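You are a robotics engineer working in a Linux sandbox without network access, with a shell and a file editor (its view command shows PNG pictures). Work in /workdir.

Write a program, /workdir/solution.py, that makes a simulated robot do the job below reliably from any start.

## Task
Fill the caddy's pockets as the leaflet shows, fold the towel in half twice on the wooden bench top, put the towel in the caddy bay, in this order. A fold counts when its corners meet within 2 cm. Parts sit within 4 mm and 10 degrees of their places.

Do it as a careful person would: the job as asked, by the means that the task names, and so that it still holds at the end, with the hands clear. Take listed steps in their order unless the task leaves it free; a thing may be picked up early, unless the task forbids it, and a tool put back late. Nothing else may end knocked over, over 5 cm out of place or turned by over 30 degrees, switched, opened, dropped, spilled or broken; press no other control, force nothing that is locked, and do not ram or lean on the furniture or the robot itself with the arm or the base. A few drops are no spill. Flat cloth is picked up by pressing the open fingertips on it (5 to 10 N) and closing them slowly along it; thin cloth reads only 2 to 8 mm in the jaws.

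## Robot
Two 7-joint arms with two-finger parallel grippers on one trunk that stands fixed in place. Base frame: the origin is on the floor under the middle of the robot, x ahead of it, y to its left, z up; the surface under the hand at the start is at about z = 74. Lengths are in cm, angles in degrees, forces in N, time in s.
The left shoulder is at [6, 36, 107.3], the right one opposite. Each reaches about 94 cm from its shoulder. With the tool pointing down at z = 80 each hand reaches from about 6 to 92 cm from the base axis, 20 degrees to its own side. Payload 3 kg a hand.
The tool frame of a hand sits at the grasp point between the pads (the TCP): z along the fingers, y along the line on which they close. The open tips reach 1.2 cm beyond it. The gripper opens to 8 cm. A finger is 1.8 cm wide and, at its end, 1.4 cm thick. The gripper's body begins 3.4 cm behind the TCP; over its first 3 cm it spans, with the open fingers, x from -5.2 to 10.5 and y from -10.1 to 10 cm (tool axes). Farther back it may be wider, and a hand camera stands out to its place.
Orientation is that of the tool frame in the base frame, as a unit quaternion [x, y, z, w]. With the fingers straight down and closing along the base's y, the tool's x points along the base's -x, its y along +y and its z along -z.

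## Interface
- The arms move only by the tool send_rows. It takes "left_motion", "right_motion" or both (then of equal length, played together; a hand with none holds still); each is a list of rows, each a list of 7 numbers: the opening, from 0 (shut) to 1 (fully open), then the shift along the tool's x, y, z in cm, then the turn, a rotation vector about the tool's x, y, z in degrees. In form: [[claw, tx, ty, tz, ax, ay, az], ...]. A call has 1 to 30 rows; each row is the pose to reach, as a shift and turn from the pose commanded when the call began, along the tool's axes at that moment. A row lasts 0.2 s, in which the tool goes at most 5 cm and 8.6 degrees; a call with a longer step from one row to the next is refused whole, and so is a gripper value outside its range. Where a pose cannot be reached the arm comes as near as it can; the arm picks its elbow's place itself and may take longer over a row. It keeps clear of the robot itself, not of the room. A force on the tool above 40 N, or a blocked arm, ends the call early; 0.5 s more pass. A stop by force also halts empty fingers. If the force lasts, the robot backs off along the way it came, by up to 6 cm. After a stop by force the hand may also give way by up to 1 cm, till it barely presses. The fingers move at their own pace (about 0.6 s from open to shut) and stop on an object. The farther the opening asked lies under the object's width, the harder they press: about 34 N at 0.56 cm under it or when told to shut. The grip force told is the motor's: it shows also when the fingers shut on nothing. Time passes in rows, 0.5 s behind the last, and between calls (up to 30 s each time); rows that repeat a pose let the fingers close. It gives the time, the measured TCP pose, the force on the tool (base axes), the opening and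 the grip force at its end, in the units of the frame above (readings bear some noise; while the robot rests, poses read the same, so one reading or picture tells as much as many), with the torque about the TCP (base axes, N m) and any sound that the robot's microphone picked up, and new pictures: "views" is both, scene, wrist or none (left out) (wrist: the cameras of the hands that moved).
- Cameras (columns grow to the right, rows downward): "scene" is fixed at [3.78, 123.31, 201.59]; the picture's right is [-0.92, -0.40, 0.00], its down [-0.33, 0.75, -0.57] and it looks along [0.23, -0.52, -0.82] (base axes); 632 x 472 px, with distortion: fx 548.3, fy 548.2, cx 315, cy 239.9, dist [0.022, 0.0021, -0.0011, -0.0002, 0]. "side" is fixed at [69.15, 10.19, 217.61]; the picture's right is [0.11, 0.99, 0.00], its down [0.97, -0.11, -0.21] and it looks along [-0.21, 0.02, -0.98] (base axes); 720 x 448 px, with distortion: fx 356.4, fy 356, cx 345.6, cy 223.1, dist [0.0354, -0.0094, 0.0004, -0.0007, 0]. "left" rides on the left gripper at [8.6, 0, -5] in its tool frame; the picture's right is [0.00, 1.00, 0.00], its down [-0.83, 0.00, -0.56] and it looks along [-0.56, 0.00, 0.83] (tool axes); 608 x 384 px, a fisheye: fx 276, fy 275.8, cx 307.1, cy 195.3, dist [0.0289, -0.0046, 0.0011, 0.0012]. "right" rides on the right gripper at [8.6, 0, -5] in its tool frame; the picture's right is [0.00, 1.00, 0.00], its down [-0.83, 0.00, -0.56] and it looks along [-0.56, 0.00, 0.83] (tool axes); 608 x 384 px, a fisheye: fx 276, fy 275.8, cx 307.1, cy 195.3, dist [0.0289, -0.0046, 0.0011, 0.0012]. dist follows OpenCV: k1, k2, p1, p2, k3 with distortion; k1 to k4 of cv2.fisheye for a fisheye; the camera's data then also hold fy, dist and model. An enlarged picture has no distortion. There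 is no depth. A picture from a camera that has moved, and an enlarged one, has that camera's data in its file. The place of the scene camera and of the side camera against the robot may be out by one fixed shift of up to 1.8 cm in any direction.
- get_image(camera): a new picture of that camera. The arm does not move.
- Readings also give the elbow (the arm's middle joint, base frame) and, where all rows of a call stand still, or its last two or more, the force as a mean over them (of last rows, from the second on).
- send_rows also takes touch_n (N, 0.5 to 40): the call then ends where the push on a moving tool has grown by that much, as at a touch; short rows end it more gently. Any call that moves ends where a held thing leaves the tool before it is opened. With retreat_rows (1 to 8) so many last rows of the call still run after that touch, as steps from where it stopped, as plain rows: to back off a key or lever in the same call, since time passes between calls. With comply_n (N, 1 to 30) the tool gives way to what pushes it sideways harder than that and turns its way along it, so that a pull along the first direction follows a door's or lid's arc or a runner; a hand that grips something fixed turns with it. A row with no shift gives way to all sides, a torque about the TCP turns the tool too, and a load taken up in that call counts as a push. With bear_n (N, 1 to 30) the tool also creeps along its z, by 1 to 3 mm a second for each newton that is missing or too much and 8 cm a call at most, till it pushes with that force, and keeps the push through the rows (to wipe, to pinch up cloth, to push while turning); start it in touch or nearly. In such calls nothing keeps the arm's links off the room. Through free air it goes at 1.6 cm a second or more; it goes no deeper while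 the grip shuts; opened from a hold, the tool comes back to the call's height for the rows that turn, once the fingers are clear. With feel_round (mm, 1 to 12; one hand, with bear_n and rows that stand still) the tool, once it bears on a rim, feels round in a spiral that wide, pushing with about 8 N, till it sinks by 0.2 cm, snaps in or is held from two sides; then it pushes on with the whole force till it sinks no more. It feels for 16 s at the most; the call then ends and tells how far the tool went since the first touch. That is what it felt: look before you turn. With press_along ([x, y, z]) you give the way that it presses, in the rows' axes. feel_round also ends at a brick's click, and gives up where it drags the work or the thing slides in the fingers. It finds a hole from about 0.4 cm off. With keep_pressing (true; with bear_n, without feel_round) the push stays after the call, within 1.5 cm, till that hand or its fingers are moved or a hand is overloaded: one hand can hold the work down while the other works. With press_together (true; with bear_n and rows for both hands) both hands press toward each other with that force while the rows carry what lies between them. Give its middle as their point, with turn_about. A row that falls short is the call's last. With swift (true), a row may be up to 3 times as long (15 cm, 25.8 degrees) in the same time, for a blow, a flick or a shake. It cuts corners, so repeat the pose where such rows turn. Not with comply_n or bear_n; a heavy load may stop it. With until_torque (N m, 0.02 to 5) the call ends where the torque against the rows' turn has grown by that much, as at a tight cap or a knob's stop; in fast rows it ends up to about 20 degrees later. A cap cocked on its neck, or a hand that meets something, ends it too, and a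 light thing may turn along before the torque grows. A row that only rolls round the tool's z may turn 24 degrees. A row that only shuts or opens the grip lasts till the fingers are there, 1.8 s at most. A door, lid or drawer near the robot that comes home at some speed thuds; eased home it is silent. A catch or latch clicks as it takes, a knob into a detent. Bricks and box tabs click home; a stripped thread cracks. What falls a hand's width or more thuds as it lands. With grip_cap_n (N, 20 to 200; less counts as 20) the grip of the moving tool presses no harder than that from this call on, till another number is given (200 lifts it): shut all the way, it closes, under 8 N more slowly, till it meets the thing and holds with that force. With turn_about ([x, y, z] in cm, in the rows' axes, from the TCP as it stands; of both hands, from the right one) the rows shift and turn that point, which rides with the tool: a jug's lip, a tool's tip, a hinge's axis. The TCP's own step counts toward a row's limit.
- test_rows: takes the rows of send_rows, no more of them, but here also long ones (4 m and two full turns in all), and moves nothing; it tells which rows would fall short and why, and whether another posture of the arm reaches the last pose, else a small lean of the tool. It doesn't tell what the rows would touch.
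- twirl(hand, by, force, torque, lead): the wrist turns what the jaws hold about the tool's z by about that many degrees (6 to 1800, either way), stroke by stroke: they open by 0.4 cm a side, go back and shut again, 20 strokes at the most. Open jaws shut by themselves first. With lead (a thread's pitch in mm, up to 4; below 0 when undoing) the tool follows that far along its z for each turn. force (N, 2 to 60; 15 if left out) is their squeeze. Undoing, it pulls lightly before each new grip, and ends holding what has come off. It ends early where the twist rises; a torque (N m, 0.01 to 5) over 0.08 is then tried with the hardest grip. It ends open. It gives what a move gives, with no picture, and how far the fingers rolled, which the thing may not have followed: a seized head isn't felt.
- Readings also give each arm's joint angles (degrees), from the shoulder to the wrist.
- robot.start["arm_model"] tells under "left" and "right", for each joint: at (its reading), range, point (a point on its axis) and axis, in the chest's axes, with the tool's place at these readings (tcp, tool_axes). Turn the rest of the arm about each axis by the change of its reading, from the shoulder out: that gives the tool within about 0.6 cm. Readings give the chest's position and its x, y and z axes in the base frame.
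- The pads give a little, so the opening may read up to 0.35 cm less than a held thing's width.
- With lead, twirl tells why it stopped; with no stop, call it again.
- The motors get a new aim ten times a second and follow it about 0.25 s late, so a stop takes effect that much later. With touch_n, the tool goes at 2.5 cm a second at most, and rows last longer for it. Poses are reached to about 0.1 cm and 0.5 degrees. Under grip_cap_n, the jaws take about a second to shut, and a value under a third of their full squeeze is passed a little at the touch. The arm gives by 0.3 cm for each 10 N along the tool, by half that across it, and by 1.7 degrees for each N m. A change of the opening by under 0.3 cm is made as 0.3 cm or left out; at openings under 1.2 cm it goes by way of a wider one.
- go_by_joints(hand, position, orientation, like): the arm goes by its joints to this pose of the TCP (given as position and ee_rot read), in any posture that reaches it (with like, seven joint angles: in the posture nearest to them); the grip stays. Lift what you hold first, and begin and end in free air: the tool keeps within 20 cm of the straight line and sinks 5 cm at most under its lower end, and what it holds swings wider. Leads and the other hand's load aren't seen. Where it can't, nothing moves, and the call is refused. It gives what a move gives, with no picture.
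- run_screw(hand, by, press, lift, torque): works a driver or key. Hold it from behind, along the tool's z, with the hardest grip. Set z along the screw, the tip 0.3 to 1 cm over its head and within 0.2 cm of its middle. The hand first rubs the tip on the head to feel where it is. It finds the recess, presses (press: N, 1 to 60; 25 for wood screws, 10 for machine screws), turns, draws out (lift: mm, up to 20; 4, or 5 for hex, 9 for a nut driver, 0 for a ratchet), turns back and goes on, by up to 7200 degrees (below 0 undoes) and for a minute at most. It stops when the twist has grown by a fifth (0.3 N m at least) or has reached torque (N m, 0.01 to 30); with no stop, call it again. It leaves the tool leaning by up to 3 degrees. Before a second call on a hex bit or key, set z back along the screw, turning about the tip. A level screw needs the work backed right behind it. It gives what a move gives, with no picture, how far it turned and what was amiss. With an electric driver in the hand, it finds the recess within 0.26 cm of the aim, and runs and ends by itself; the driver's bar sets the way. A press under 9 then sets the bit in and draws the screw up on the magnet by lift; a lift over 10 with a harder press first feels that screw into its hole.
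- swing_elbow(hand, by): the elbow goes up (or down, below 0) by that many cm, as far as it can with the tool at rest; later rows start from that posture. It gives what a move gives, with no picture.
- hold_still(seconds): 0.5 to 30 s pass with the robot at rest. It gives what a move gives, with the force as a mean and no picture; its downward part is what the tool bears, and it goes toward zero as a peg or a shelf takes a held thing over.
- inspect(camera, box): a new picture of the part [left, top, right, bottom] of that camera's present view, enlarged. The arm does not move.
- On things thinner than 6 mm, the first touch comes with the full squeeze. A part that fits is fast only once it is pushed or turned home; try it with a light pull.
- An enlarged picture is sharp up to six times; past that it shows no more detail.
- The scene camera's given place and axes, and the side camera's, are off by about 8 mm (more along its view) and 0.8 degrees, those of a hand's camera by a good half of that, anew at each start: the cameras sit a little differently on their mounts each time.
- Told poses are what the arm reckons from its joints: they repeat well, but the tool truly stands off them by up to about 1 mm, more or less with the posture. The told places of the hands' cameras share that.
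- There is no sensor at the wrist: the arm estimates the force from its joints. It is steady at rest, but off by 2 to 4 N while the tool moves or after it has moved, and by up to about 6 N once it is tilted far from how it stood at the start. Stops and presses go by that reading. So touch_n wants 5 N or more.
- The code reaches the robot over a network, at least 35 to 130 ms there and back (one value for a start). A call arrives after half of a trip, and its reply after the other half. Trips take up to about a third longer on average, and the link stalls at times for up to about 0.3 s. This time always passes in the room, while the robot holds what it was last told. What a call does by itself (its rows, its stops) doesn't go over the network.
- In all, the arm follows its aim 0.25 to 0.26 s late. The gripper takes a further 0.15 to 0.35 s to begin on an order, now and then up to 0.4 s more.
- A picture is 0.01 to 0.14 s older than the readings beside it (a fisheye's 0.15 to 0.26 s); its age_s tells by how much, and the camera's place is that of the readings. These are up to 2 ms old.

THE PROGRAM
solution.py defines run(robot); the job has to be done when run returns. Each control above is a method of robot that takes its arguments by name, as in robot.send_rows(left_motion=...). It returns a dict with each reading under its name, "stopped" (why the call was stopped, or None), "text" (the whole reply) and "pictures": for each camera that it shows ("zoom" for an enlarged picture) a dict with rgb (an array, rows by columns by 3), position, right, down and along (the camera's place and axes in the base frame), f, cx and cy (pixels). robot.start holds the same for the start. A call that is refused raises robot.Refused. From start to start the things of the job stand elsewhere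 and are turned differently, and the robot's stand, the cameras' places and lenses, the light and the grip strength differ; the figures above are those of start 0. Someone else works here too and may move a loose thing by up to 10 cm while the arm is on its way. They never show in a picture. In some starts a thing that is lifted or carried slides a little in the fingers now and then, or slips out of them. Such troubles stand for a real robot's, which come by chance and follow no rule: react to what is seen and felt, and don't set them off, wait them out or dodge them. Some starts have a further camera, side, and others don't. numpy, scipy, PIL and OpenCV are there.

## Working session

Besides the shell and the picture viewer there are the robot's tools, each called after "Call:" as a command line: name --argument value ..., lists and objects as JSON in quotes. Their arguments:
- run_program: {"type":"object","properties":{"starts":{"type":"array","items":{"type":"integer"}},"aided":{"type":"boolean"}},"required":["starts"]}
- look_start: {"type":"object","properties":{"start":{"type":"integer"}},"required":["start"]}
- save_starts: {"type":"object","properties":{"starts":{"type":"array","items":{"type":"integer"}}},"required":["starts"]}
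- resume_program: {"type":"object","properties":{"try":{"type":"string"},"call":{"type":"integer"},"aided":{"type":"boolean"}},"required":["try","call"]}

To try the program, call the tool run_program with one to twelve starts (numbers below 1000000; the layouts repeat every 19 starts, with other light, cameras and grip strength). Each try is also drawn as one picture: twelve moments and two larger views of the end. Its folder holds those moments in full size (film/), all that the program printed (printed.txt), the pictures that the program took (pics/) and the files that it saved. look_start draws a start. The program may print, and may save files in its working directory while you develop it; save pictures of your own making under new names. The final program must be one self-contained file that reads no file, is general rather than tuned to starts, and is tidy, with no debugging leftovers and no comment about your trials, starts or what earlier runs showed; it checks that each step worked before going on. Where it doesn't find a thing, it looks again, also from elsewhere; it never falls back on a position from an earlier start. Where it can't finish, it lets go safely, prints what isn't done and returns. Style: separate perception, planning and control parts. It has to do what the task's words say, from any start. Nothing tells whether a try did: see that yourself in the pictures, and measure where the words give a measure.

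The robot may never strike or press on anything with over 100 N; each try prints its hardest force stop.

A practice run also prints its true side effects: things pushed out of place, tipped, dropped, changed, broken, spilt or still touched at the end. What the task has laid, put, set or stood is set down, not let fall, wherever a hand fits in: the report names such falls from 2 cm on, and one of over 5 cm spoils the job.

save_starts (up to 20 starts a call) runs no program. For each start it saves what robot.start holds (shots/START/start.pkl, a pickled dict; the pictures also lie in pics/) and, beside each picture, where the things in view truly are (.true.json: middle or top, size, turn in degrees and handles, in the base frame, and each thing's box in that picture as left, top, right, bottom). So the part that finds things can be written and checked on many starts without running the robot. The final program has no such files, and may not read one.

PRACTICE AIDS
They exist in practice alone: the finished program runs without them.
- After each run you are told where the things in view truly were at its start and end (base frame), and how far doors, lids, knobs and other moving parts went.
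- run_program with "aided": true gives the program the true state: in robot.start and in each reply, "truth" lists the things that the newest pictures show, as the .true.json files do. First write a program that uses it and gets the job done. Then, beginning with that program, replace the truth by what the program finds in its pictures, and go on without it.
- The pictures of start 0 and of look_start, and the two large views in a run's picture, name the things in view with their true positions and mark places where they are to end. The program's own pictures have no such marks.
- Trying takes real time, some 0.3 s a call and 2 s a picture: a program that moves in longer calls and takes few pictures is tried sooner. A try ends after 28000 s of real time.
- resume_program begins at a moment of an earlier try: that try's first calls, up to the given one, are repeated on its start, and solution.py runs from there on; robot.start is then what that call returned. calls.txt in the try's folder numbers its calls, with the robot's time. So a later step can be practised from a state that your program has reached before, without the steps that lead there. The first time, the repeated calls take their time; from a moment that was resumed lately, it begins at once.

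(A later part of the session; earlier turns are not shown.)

View /workdir/v/m.png

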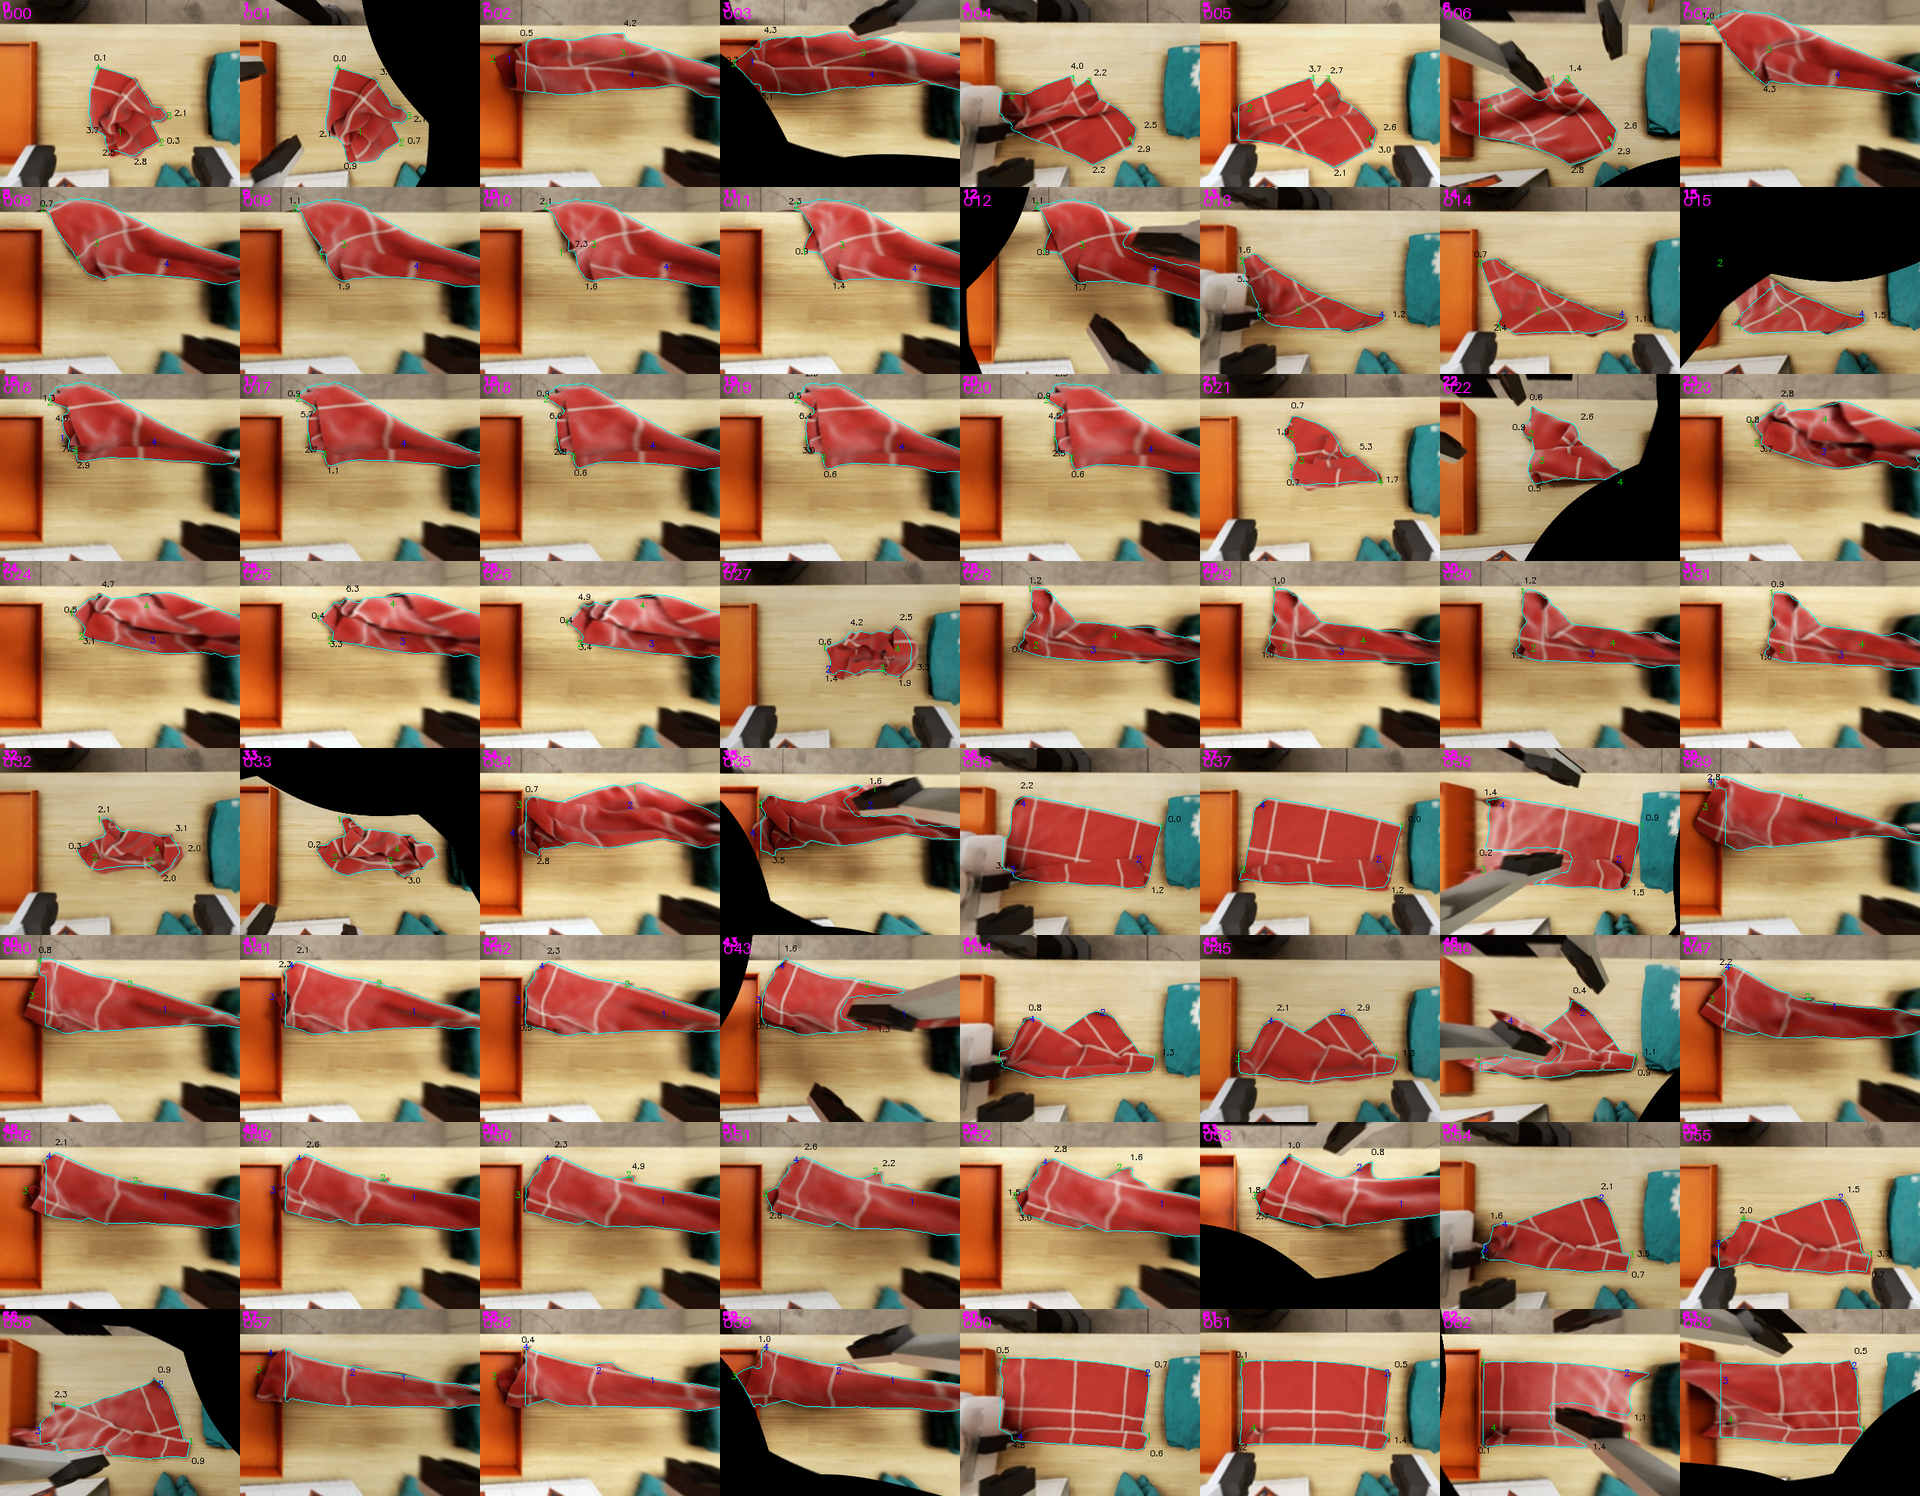

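View /workdir/v/m2.png

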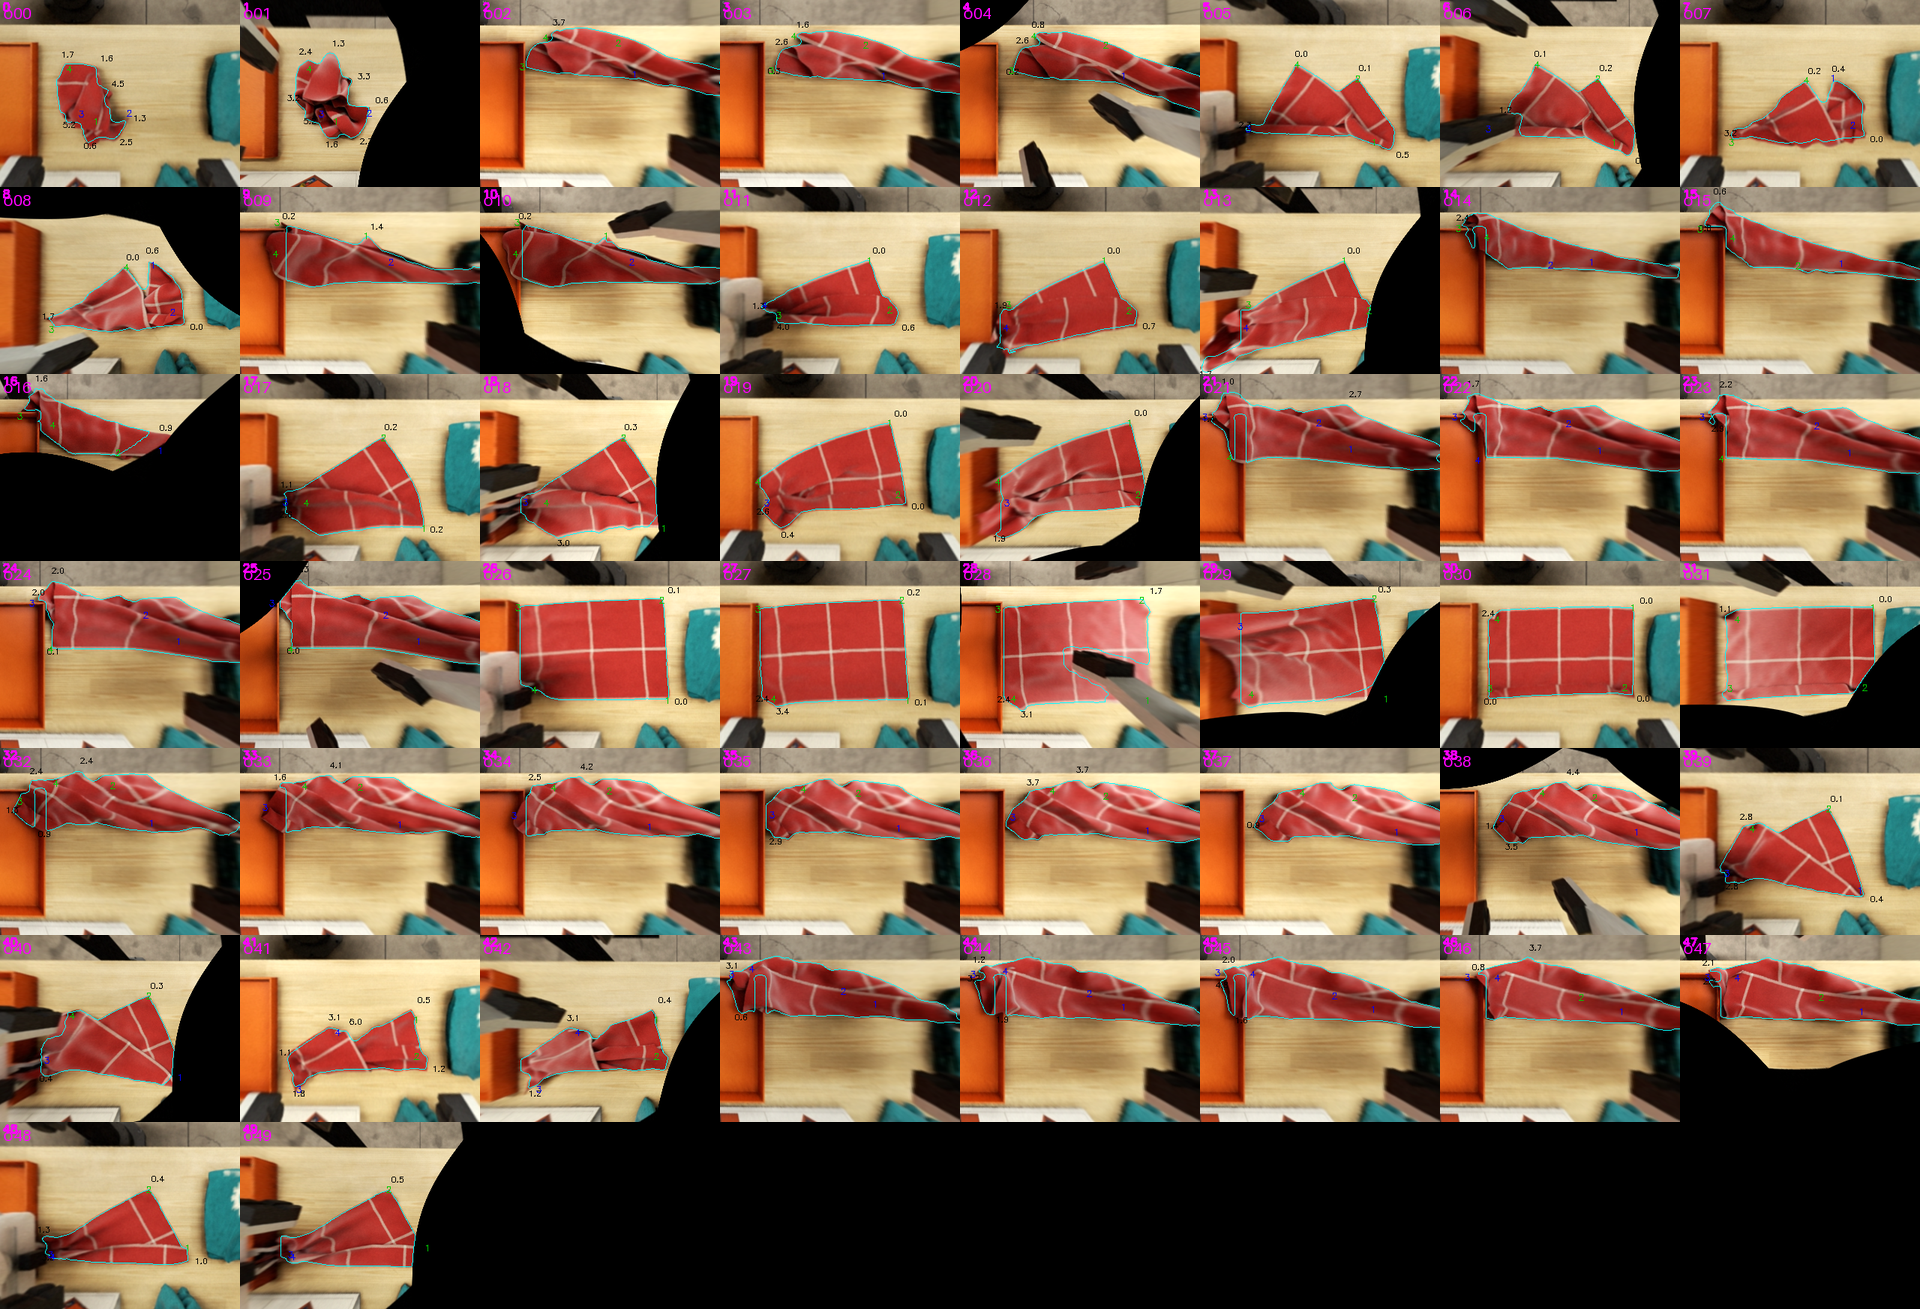

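View /workdir/v/m3.png

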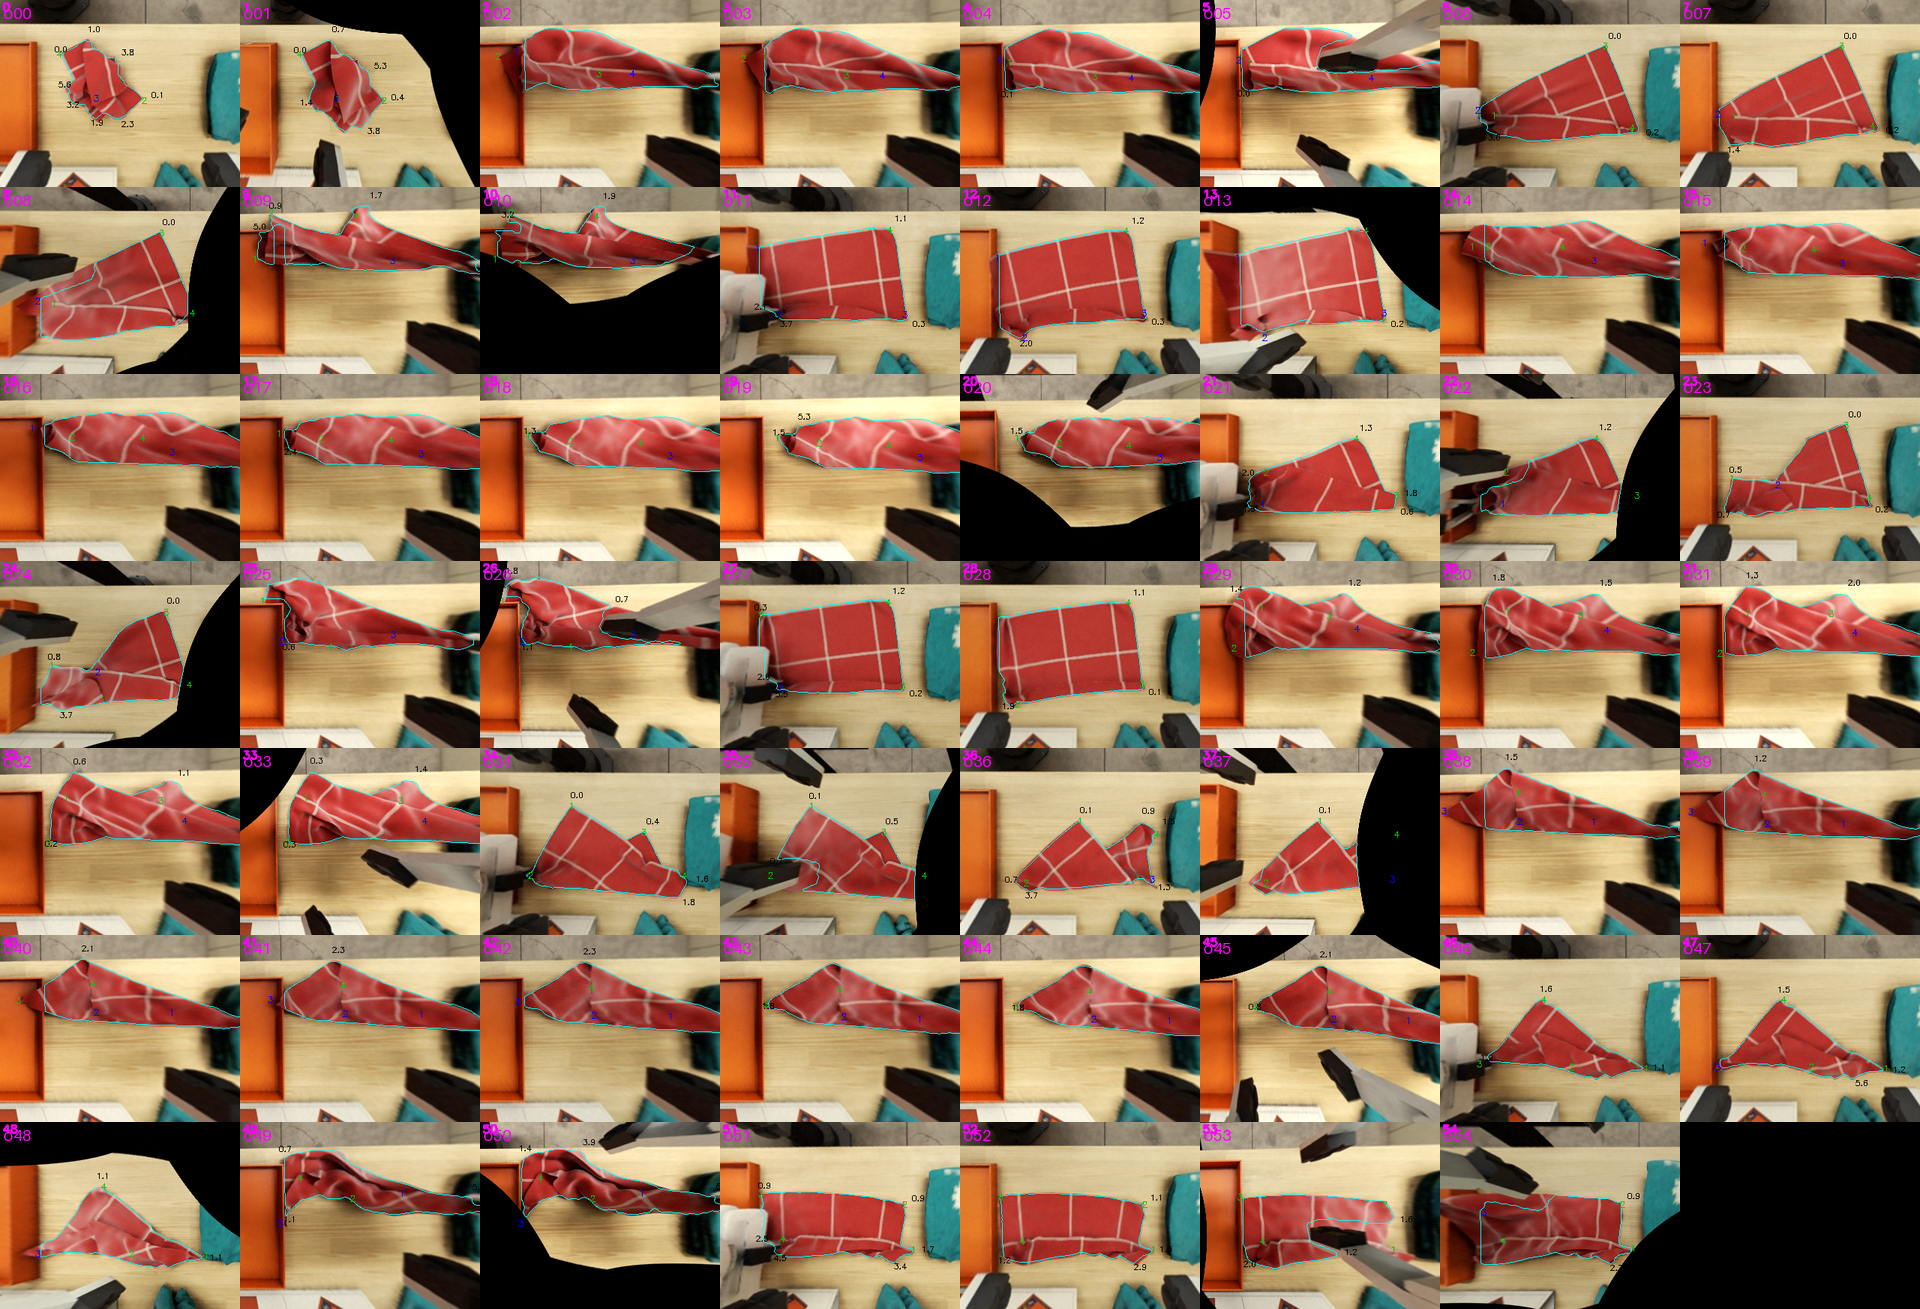

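```bash
cd /workdir; cat src/f_control.py; sed -n 1,100p src/a_head.py
```

```text
# ======================================================================================
# Control: the arms and their cameras
# ======================================================================================

HANDS = ('left', 'right')


class Stuck(Exception):
    """A step of the job cannot be done."""


@dataclass
class Step:
    """A corner of a hand's path. What is left out stays as it is."""
    pose: Pose = None
    opening: float = None
    rows: int = 1           # at least so many rows are taken to get there


class Arms:
    """The robot's controls, in terms of poses in the base frame."""

    def __init__(self, robot):
        self.robot, self.reply = robot, robot.start
        self.openings = {hand: min(self.width(hand), OPEN) for hand in HANDS}
        self.mounts = {hand: Mount() for hand in HANDS}
        self.reach = {}

    def pose(self, hand):
        return Pose(self.reply[f'{hand}_position'], Rotation.from_quat(self.reply[f'{hand}_ee_rot']).as_matrix())

    def width(self, hand):
        return self.reply[f'{hand}_width']

    def force(self, hand):
        return vec(*self.reply.get(f'{hand}_mean force', self.reply[f'{hand}_wrist_force']))

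    def _rows(self, hand, poses, openings):
        start, spin, rows = self.pose(hand).inv(), np.zeros(3), []
        for pose, opening in zip(poses, openings):
            short_way = rotvec(start.R @ pose.R)
            spin = min((short_way, short_way - 360 * unit(short_way)), key=lambda way: np.linalg.norm(way - spin))
            rows.append([float(value) for value in (np.clip(opening / OPEN, 0, 1), *(start @ pose).p, *spin)])
        return rows

    def follow(self, paths, speed=4.5, spin=7.5, **options):
        """Lead one or both hands through their steps together. Tells whether they got to the end.

        speed (cm) and spin (degrees) limit each row; the options are those of send_rows.
        """
        poses, openings = {h: [self.pose(h)] for h in paths}, {h: [self.openings[h]] for h in paths}
        for steps in zip(*paths.values()):
            ends = {h: step.pose or poses[h][-1] for h, step in zip(paths, steps)}
            count = int(np.ceil(max([step.rows for step in steps]
                                    + [np.linalg.norm(ends[h].p - poses[h][-1].p) / speed for h in paths]
                                    + [turn_between(h, poses[h][-1], ends[h]) / spin for h in paths])))
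            for hand, step in zip(paths, steps):
                poses[hand] += steps_between(hand, poses[hand][-1], ends[hand], count)
                last = openings[hand][-1]
                openings[hand] += list(np.linspace(last, last if step.opening is None else step.opening, count + 1)[1:])
        total = len(next(iter(poses.values()))) - 1
        for rows in np.array_split(np.arange(1, total + 1), (total + 29) // 30):
            part = slice(rows[0], rows[-1] + 1)
            motions = {f'{h}_motion': self._rows(h, poses[h][part], openings[h][part]) for h in paths}
            try:
                self.reply = self.robot.send_rows(**motions, **options)
            except self.robot.Refused:
                LOG('REFUSED', __import__('sys').exc_info()[1])  # DEV
                return False
            self.openings.update({h: openings[h][rows[-1]] for h in paths})
            gaps = [self.pose(h).gap(poses[h][rows[-1]]) for h in paths]
            if VERBOSE or self.reply['stopped']: LOG('  ', self.reply['time_s'], (self.reply['stopped'] or '')[:110], *[f'{h[0]} {self.pose(h).p} F{self.force(h)} w{self.width(h)}' for h in paths], np.round(gaps, 2).tolist())  # DEV
            if self.reply['stopped'] or any(gap[0] > (3.0 if 'bear_n' in options else 0.8) or gap[1] > 4 for gap in gaps):
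                if not self.reply['stopped']: LOG('   SHORT', np.round(gaps, 2).tolist(), [poses[h][rows[-1]] for h in paths], self.reply['text'][-420:].replace('\n', ' | '))  # DEV
                return False
        return True

    def go(self, hand, *poses, opening=None, **options):
        return self.follow({hand: [Step(pose, opening) for pose in poses]}, **options)

    def go_by_joints(self, hand, pose):
        """Go to a pose in whatever posture reaches it. Tells whether the hand got there."""
        try:
            self.reply = self.robot.go_by_joints(hand=hand, position=pose.p.tolist(),
                                                 orientation=Rotation.from_matrix(pose.R).as_quat().tolist())
        except self.robot.Refused:
            return False
        return self.pose(hand).gap(pose)[0] < 1.0

    def set_jaws(self, hand, opening):
        """Open or shut the jaws where the hand is, and return the width that they come to."""
        self.follow({hand: [Step(opening=opening)]})
        return self.width(hand)

    def can_reach(self, hand, pose):
        """Does the arm get to a pose by way of a point above it?"""
        key = (hand, *(pose.p / 3).round(), *(pose.R.ravel() * 6).round())
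        if key not in self.reach:
            start = self.pose(hand)
            above = Pose((*pose.p[:2], max(pose.p[2], TABLE + 14)), pose.R)
            poses = steps_between(hand, start, above, 2 + int(turn_between(hand, start, above) / 45)) + [pose]
            try:
                answer = self.robot.test_rows(**{f'{hand}_motion': self._rows(hand, poses, [OPEN] * len(poses))})
                self.reach[key] = 'every row is in reach' in answer['text']
            except self.robot.Refused:
                self.reach[key] = False
            if not self.reach[key]: LOG('   out of reach', pose, 'from', start, len(poses), answer['text'][:330].replace('\n', ' | '))  # DEV
        return self.reach[key]

    def _view(self, hand, picture):
        return View(picture, self.mounts[hand], self.pose(hand), self.width(hand))

    def look(self, hand):
        reply = self.robot.get_image(camera=hand)
        self.truth = reply.get('truth')  # DEV
        return self._view(hand, reply['pictures'][hand])

    def look_closer(self, hand, view, points):
        """An enlarged picture of some points in the hand camera's present view."""
        uv, (rows, cols) = view.project(points), view.raw.shape[:2]
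        middle, half = (uv.min(0) + uv.max(0)) / 2, max(np.ptp(uv, axis=0).max() / 2 + 15, 50)
        box = np.clip([*(middle - half), *(middle + half)], 0, [cols - 1, rows - 1] * 2)
        return self._view(hand, self.robot.inspect(camera=hand, box=[int(edge) for edge in box])['pictures']['zoom'])
"""Kit a pit caddy: fill its pockets as the leaflet shows, fold the towel twice, lay it in the bay.

Lengths are in cm, angles in degrees, forces in N; poses are in the robot's base frame.
"""
import copy
import functools
import itertools
from dataclasses import dataclass, field, replace

import cv2
import numpy as np
from scipy import ndimage
from scipy.spatial import ConvexHull
from scipy.spatial.transform import Rotation
import pickle, time, os  # DEV
np.set_printoptions(precision=2, suppress=True, linewidth=200)  # DEV
cv2.setNumThreads(1)  # DEV
T0 = time.time()  # DEV
def LOG(*a):  # DEV
    with open('log.txt', 'a') as f: print(f'[{time.time() - T0:.0f}]', *a, file=f)  # DEV


# ======================================================================================
# Geometry
# ======================================================================================

X, Y, Z = np.eye(3)


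def vec(*values):
    return np.array(values, float)


def unit(v):
    v = np.asarray(v, float)
    return v / (np.linalg.norm(v, axis=-1, keepdims=True) + 1e-12)


def turn(axis, degrees):
    """Rotation matrix about an axis."""
    return Rotation.from_rotvec(unit(axis) * np.radians(degrees)).as_matrix()


def rotvec(matrix):
    """Rotation vector of a matrix, in degrees."""
    return Rotation.from_matrix(matrix).as_rotvec(degrees=True)


def heading(v):
    return float(np.degrees(np.arctan2(v[1], v[0])))


def angle_between(a, b):
    return float(np.degrees(np.arccos(np.clip(unit(a) @ unit(b), -1, 1))))


def wrap(degrees, period=360.0):
    return (degrees + period / 2) % period - period / 2


class Pose:
    """A rigid transform: rotation matrix R and position p."""

    def __init__(self, p=(0, 0, 0), R=np.eye(3)):
        self.p, self.R = np.array(p, float), np.array(R, float)

    def __matmul__(self, other):
        return Pose(self.p + self.R @ other.p, self.R @ other.R)

    def __call__(self, points):
        return np.asarray(points, float) @ self.R.T + self.p

    def __repr__(self): return f'<{self.p} yaw {heading(self.R[:, 0]):.1f} z {self.R[:, 2]}>'  # DEV
    def inv(self):
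        return Pose(-self.R.T @ self.p, self.R.T)

    def shifted(self, shift):
        return Pose(self.p + shift, self.R)

    def nudged(self, step):
        """Moved by a shift and a rotation vector (radians), both along its own axes."""
        return self @ Pose(step[:3], Rotation.from_rotvec(step[3:]).as_matrix())

    def towards(self, other, share):
        spin = Rotation.from_rotvec(share * rotvec(self.R.T @ other.R), degrees=True)
        return Pose(self.p + share * (other.p - self.p), self.R @ spin.as_matrix())

    def gap(self, other):
        """Distance and angle to another pose."""
        return np.linalg.norm(self.p - other.p), np.linalg.norm(rotvec(self.R.T @ other.R))
VERBOSE = False  # DEV
def TRUE(arms, part):  # DEV
    names = {'servo': 'spare servo', 'motor': 'spare motor', 'cell': 'purple cell'}  # DEV
    c = part.pose((part.kind.corners.min(0) + part.kind.corners.max(0)) / 2)  # DEV
    T = [t for t in getattr(arms, 'truth', None) or [] if t['name'] == names.get(part.kind.name, part.kind.name)]  # DEV
    t = min(T, key=lambda t: np.linalg.norm(c - t['centre']), default=None)  # DEV
    return f"| err {c - t['centre']} T{part.tilt:.1f}/{t['tilt']} y{wrap(heading(part.pose.R[:, 0]) - t['yaw']):.1f}" if t else ''  # DEV
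SHOWN = []  # DEV
def TOWEL(arms):  # DEV
    t = [t for t in getattr(arms, 'truth', None) or [] if t['name'] == 'towel']  # DEV
```

```bash
cd /workdir; cat kin.py t25.py t26.py; grep -n "^def \|^class \|^    def " src/c_view.py src/e_plan.py src/b_models.py; grep -n "def tool_turn" -A22 src/e_plan.py; grep -n "def viewpoint" -A14 src/e_plan.py; grep -n "class View" -A60 src/c_view.py
```

```text
import numpy as np, pickle
from scipy.spatial.transform import Rotation as Rot
from scipy.optimize import least_squares
d=pickle.load(open('/workdir/shots/0/start.pkl','rb')); M=d['arm_model']; C=np.array(d['chest position'])
def fk(h,q):
    m=M[h]; R=np.eye(3); t=np.zeros(3); pts=[]
    for a,p,ax,qq in zip(m['at'],m['point'],m['axis'],q):
        p=np.array(p); pts.append(R@p+t+C); r=Rot.from_rotvec(np.radians(qq-a)*np.array(ax)/np.linalg.norm(ax)).as_matrix()
        t=R@(p-r@p)+t; R=R@r
    return R@m['tcp']+t+C, R@np.array(m['tool_axes']).T, np.array(pts)
def ik(h,p,R,q0=None):
    m=M[h]; lo,hi=np.array(m['range']).T; q0=np.clip(m['at'] if q0 is None else q0,lo+1,hi-1)
    def f(q):
        a,b,_=fk(h,q); return np.r_[a-p,Rot.from_matrix(R.as_matrix().T@b).as_rotvec()*20,(q[2]-0)*1e-3]
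    s=least_squares(f,q0,bounds=(lo,hi)); return s.x,np.linalg.norm(s.fun[:6])
exec(open('dev.py').read())
import json
CAM=Pose((8.6,0,-5),np.array([[0,1,0],[-.829,0,-.559],[-.559,0,.829]]).T)
def view(f,m):
    j=json.load(open(f[:-4]+'.json')); j['rgb']=np.array(__import__('PIL.Image').Image.open(f).convert('RGB'))
    v=View(j,m,None,8.0); v.tool=v.told@CAM.inv(); return v
def state(run):
    p,R,leaf,bare,cl,wall,mounts=pickle.load(open(f'runs/{run}/state.pkl','rb')); return Pose(p,R),wall,Mount(*mounts['left'])
if __name__=='__main__':
  for s in (38,39,40,41,42,43,46,47,48,49,52,53):
    caddy,wall,m=state(f'090_start{s}'); fs=sorted(glob.glob(f'runs/090_start{s}/pics/*_left.png'))
    V=[view(f,m) for f in fs]; V=[v for v in V if v.pose.p[2]>108 and v.pose.p[1]>wall+10][:8]
    print(s,caddy.p,np.round(find_bench_edge(V,wall+5,wall+45),2))
exec(open('t25.py').read().split("if __name__")[0])
import sys
for s in sys.argv[2:]:
    caddy,wall,m=state(f'{sys.argv[1]}_start{s}'); fs=sorted(glob.glob(f'runs/{sys.argv[1]}_start{s}/pics/*_left.png'))
    V=[view(f,m) for f in fs][5:]; out=[]
    for a,b in zip(V,V[1:]):
        if min(a.pose.p[2],b.pose.p[2])>112 and abs(a.pose.R[0,2]-.31)<.05 and abs(b.pose.R[1,2]+.31)<.05:
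            o=find_towel([a,b],caddy); e=near_edge(o)
            out.append(f'{o.area:.0f}'+('F' if is_folded(o) else '')+(f'E{e.shortfall:.1f}'+('!' if e.is_flat else '') if e else ''))
    print(s,*out)
src/c_view.py:10:def ramp(value, low, high):
src/c_view.py:14:def band(value, *steps):
src/c_view.py:18:def colour_map(rgb, name):
src/c_view.py:53:def sample(image, uv):
src/c_view.py:63:class Mount:
src/c_view.py:69:class View:
src/c_view.py:72:    def __init__(self, picture, mount, tool, opening):
src/c_view.py:81:    def refresh(self):
src/c_view.py:87:    def _bend(self, angle):
src/c_view.py:90:    def project(self, points, pose=None):
src/c_view.py:99:    def rays(self, uv):
src/c_view.py:108:    def on_plane(self, uv, z):
src/c_view.py:112:    def pixels_per_cm(self, point):
src/c_view.py:115:    def region(self, points):
src/c_view.py:120:    def without(self, things):
src/c_view.py:127:    def colour(self, name):
src/c_view.py:133:    def clear(self):
src/c_view.py:151:def balance_colours(view):
src/c_view.py:160:def outline(solid, pose, view, spacing):
src/c_view.py:199:def find_edges(view, colour, uv, normal, reach):
src/c_view.py:220:def match_outlines(solids, pose, view, reach, spacing):
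src/c_view.py:235:def fit_outlines(solids, state, unknowns, views, reaches, spacing, prior):
src/c_view.py:267:def outline_score(solids, pose, views, reach=0.2, spacing=0.3):
src/e_plan.py:13:def tool_turn(yaw=0.0, pitch=0.0):
src/e_plan.py:18:def middle_yaw(hand, point):
src/e_plan.py:22:def yaw_and_lean(hand, pose):
src/e_plan.py:31:def wrist_strain(hand, pose):
src/e_plan.py:36:def steps_between(hand, start, end, count):
src/e_plan.py:44:def turn_between(hand, start, end):
src/e_plan.py:49:def viewpoint(hand, target, yaw, slant, distance):
src/e_plan.py:56:def box_surface(low, high, spacing):
src/e_plan.py:63:def hand_points(opening):
src/e_plan.py:69:def part_points(kind):
src/e_plan.py:73:class Relief:
src/e_plan.py:78:    def __init__(self, scene, without=(), clutter_height=7.0):
src/e_plan.py:91:    def _cells(self, points):
src/e_plan.py:95:    def _add(self, corners):
src/e_plan.py:104:    def clearance(self, points):
src/e_plan.py:115:    def lift_needed(self, points):
src/e_plan.py:121:def flight(hand, start, end, relief, points):
src/e_plan.py:129:class Grip:
src/e_plan.py:136:def pad_contact(kind, frame):
src/e_plan.py:148:def grip_frames(kind):
src/e_plan.py:165:def grips(kind):
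src/e_plan.py:177:class Stop:
src/e_plan.py:186:class Move:
src/e_plan.py:194:def way_in(tool):
src/e_plan.py:199:class MovePlanner:
src/e_plan.py:202:    def __init__(self, hand, scene, reachable):
src/e_plan.py:205:    def _posture_cost(self, tool, most_lean):
src/e_plan.py:213:    def _room(self, tool, opening, relief):
src/e_plan.py:218:    def _spun(kind, pose):
src/e_plan.py:226:    def takes(self, part, grip, relief):
src/e_plan.py:238:    def leaves(self, grip, targets, relief, most_lean):
src/e_plan.py:251:    def free_spots(self, near, relief):
src/e_plan.py:265:    def resting_places(self, part, attitudes, relief):
src/e_plan.py:277:    def destinations(self, part, pocket, relief):
src/e_plan.py:286:    def move_part(self, part, pocket):
src/e_plan.py:299:    def next_move(self, part, pocket):
src/e_plan.py:307:    def revised(self, move, grip, tool):
src/b_models.py:14:class Solid:
src/b_models.py:23:def box(x, y, z, colour=None, facing=None):
src/b_models.py:28:def rounded(solid, radius):
src/b_models.py:35:def cylinder(diameter, z, colour=None, x=0.0, **more):
src/b_models.py:41:def disc(diameter, z, colour, x=0.0):
src/b_models.py:45:def hand_boxes(opening):
src/b_models.py:60:def well(x, y, size, rim, floor, colour):
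src/b_models.py:67:class Mark:
src/b_models.py:74:def lettering(text, ink):
src/b_models.py:84:class Kind:
src/b_models.py:92:    def round(self):
src/b_models.py:96:    def colour(self):
src/b_models.py:100:    def corners(self):
src/b_models.py:104:    def middle(self):
src/b_models.py:107:    def above(self, height):
13:def tool_turn(yaw=0.0, pitch=0.0):
14-    """A downward tool. At yaw 0 its camera is on the -x side; a positive pitch raises the camera."""
15-    return turn(Z, yaw) @ turn(Y, pitch) @ DOWN
16-
17-
18-def middle_yaw(hand, point):
19-    return heading(point - SHOULDERS[hand]) + WRIST_MIDDLE[hand]
20-
21-
22-def yaw_and_lean(hand, pose):
23-    """A tool's yaw, unwound to lie within the wrist's travel, and its lean as a rotation vector."""
24-    along = pose.R[:, 2]
25-    upright = turn(np.cross(along, -Z) + 1e-9, angle_between(along, -Z)) @ pose.R
26-    middle = middle_yaw(hand, pose.p)
27-    yaw = middle + wrap(heading(-upright[:, 0]) - middle)
28-    return yaw, rotvec(tool_turn(yaw).T @ pose.R)
29-
30-
31-def wrist_strain(hand, pose):
32-    """0 in the middle of the wrist's travel and 1 at its ends."""
33-    return abs(yaw_and_lean(hand, pose)[0] - middle_yaw(hand, pose.p)) / WRIST_TRAVEL
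34-
35-
49:def viewpoint(hand, target, yaw, slant, distance):
50-    """The tool pose whose camera looks at a point along a heading, slanted so far from the vertical."""
51-    middle = middle_yaw(hand, target)
52-    R = tool_turn(middle + np.clip(wrap(yaw - middle), -140, 140), 34 - slant)
53-    return Pose(target - R @ (distance * vec(-0.559, 0, 0.829) + vec(8.6, 0, -5)), R)
54-
55-
56-def box_surface(low, high, spacing):
57-    axes = [np.linspace(a, b, int(np.ceil((b - a) / spacing)) + 1) for a, b in zip(low, high)]
58-    points = np.stack(np.meshgrid(*axes), -1).reshape(-1, 3)
59-    return points[(np.isclose(points, low) | np.isclose(points, high)).any(1)]
60-
61-
62-@functools.lru_cache(maxsize=64)
63-def hand_points(opening):
69:class View:
70-    """A hand camera's picture, with the geometry that ties it to the base frame."""
71-
72-    def __init__(self, picture, mount, tool, opening):
73-        self.raw, self.mount, self.tool, self.opening = picture['rgb'], mount, tool, opening
74-        u, _, vt = np.linalg.svd(np.array([picture['right'], picture['down'], picture['along']]).T)
75-        self.told = Pose(picture['position'], u @ vt)
76-        self.centre = vec(picture['cx'], picture['cy'])
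77-        self.focal = vec(picture['f'], picture.get('fy', picture['f']))
78-        self.fisheye = picture['dist'] if picture.get('model') == 'fisheye' else None
79-        self.refresh()
80-
81-    def refresh(self):
82-        """Take over the mount's present calibration."""
83-        self.pose = self.told.nudged(self.mount.error)
84-        self.rgb = cv2.GaussianBlur((self.raw * self.mount.gain).astype(np.float32), (0, 0), 0.6)
85-        self.maps = {}
86-
87-    def _bend(self, angle):
88-        return angle * np.polyval([*self.fisheye[::-1], 1], angle * angle)
89-
90-    def project(self, points, pose=None):
91-        pose = pose or self.pose
92-        local = (np.asarray(points, float) - pose.p) @ pose.R
93-        xy, z = local[..., :2], local[..., 2:]
94-        if self.fisheye is None:
95-            return self.centre + self.focal * xy / np.maximum(z, 1e-3)
96-        radius = np.sqrt((xy * xy).sum(-1, keepdims=True)) + 1e-9
97-        return self.centre + self.focal * xy / radius * self._bend(np.minimum(np.arctan2(radius, z), 1.5))
98-
99-    def rays(self, uv):
100-        xy = (np.asarray(uv, float) - self.centre) / self.focal
101-        if self.fisheye is None:
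102-            return unit(np.concatenate([xy, np.ones_like(xy[..., :1])], -1)) @ self.pose.R.T
103-        radius = np.linalg.norm(xy, axis=-1, keepdims=True) + 1e-9
104-        angles = np.linspace(0, 1.5, 300)
105-        angle = np.interp(radius, self._bend(angles), angles)
106-        return np.concatenate([xy / radius * np.sin(angle), np.cos(angle)], -1) @ self.pose.R.T
107-
108-    def on_plane(self, uv, z):
109-        rays = self.rays(uv)
110-        return self.pose.p + rays * (z - self.pose.p[2]) / np.minimum(rays[..., 2:], -1e-3)
111-
112-    def pixels_per_cm(self, point):
113-        return self.focal[0] / np.linalg.norm(point - self.pose.p)
114-
115-    def region(self, points):
116-        """A mask of the pixels within the convex outline of some points."""
117-        mask = np.zeros(self.raw.shape[:2], np.float32)
118-        return cv2.fillConvexPoly(mask, cv2.convexHull(self.project(points).round().astype(np.int32)), 1.0)
119-
120-    def without(self, things):
121-        """The same view with some things, each given by its corners, blanked out."""
122-        hidden = np.max([1 - self.clear] + [self.region(corners) for corners in things], axis=0)
123-        view = copy.copy(self)
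124-        view.maps = {'clear': 1 - cv2.dilate(hidden, np.ones((5, 5)))}
125-        return view
126-
127-    def colour(self, name):
128-        if name not in self.maps:
129-            self.maps[name] = colour_map(self.rgb, name).astype(np.float32) * self.clear
```

```bash
cd /workdir; sed -n 1,12p src/e_plan.py; sed -n 36,47p src/e_plan.py; sed -n 45,58p src/b_models.py; sed -n 131,158p src/c_view.py; cat mk.sh; cat build.py; grep -n PARKING src/g_parts.py | head -3; python -c "
from kin import *
for h in M: print(M[h]['range'])
"; ls dev.py; head -c 300 dev.py
```

```text
# ======================================================================================
# Planning: free space, grips and moves for the parts
# ======================================================================================

DOWN = turn(Y, 180)
SHOULDERS = {'left': vec(6, 36, 107.3), 'right': vec(6, -36, 107.3)}
WRIST_MIDDLE = {'left': -45.0, 'right': 45.0}      # the yaw, from the arm's own heading, at mid travel
WRIST_TRAVEL = 152.0                               # how far the yaw may go to either side of that


def steps_between(hand, start, end, count):
    """Tool poses evenly spaced from one pose (left out) to another, turning the way that the wrist can."""
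    (yaw0, lean0), (yaw1, lean1) = yaw_and_lean(hand, start), yaw_and_lean(hand, end)
    return [Pose(start.p + t * (end.p - start.p), tool_turn(yaw0 + t * (yaw1 - yaw0))
                 @ Rotation.from_rotvec(lean0 + t * (lean1 - lean0), degrees=True).as_matrix())
            for t in np.arange(1, count + 1) / count]


def turn_between(hand, start, end):
    (yaw0, lean0), (yaw1, lean1) = yaw_and_lean(hand, start), yaw_and_lean(hand, end)
    return abs(yaw1 - yaw0) + np.linalg.norm(lean1 - lean0)

def hand_boxes(opening):
    """The gripper as boxes (low corner, high corner) in the tool frame; the fingers come first."""
    h = opening / 2
    finger = [((-0.9, h, -1.0), (0.9, h + 1.4, TIP)),
              ((-1.1, h + 0.3, -2.2), (1.1, h + 2.0, -1.0)),
              ((-1.1, h + 0.6, -3.6), (1.1, h + 2.6, -2.2))]
    mirrored = [((lo[0], -hi[1], lo[2]), (hi[0], -lo[1], hi[2])) for lo, hi in finger]
    body = [((-2.4, -10.1, -5.0), (2.4, 10.1, -3.4)),
            ((-3.2, -10.4, -11.0), (3.2, 10.4, -5.0)),
            ((-5.2, -3.0, -9.0), (0.0, 3.0, -3.5)),
            ((0.0, -2.0, -10.0), (10.5, 2.0, -3.5)),
            ((-5.0, -5.0, -30.0), (5.0, 5.0, -11.0))]
    return np.array(finger + mirrored + body, float)


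    @property
    def clear(self):
        """1 where the picture shows the room, 0 where it shows the hand or lies outside the lens."""
        if 'clear' not in self.maps:
            rows, cols = self.raw.shape[:2]
            uv = np.stack(np.meshgrid(np.arange(1.5, cols, 4), np.arange(1.5, rows, 4)), -1)
            rays = self.rays(uv) @ self.tool.R
            eye = self.tool.inv()(self.pose.p)
            hidden = np.zeros(uv.shape[:2], bool)
            for low, high in hand_boxes(self.opening)[:7]:
                near, far = (low - 0.15 - eye) / rays, (high + 0.15 - eye) / rays
                enter, leave = np.minimum(near, far).max(-1), np.maximum(near, far).min(-1)
                hidden |= (enter < leave) & (leave > 0)
            if self.fisheye is not None:
                hidden |= np.linalg.norm(uv - self.centre, axis=-1) > 0.485 * cols
            self.maps['clear'] = 1 - cv2.resize(hidden.astype(np.float32), (cols, rows))
        return self.maps['clear']


def balance_colours(view):
    """Set the camera's gains from the wooden bench, which fills much of the view."""
    r, g, b = np.moveaxis(view.raw.astype(float) + 1, -1, 0)
    wood = (r > 120) & (abs(g / r - 0.9) < 0.08) & (abs(b / g - 0.76) < 0.12) & (view.clear > 0.5)
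    if wood.sum() > 2000:
        view.mount.gain = WOOD_RGB / np.median(view.raw[wood], axis=0)
        view.refresh()

cat r_t1.py r_x.py > r_run.py; python build.py r_run.py; echo 0 > variant.txt
import glob,sys
final='final' in sys.argv
extra=[a for a in sys.argv[1:] if a.endswith('.py')]
files=sorted(glob.glob('/workdir/src/*.py'))
if extra: files=files[:-1]+extra
s=''.join(open(f).read() for f in files)
if final: s=''.join(l for l in s.splitlines(True) if not l.rstrip().endswith('# DEV'))
compile(s,'solution.py','exec'); open('/workdir/solution.py','w').write(s); print(len(s.splitlines()),'lines')
8:PARKING = {'left': Pose((36, 62, 106), tool_turn(0)), 'right': Pose((36, -45, 106), tool_turn(0))}
244:        self.arms.go('left', PARKING['left'])
[[-164.0, 164.0], [-99.0, 99.0], [-164.0, 164.0], [6.0, 174.0], [-164.0, 164.0], [-33.0, 179.0], [-209.0, 119.0]]
[[-164.0, 164.0], [-99.0, 99.0], [-164.0, 164.0], [6.0, 174.0], [-164.0, 164.0], [-33.0, 179.0], [-209.0, 119.0]]
dev.py
import glob
for f in sorted(glob.glob('/workdir/src/*.py')): exec(compile(open(f).read(),f,'exec'))
from mont import mont
KN={'spare servo':SERVO,'grease pot':POT,'fuse case':FUSES,'spare motor':MOTOR,'purple cell':CELL,'battery pack':BATTERY}
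def mk(d,h,m): return View(d['pictures'][h],m,Pose(d[h+'
```

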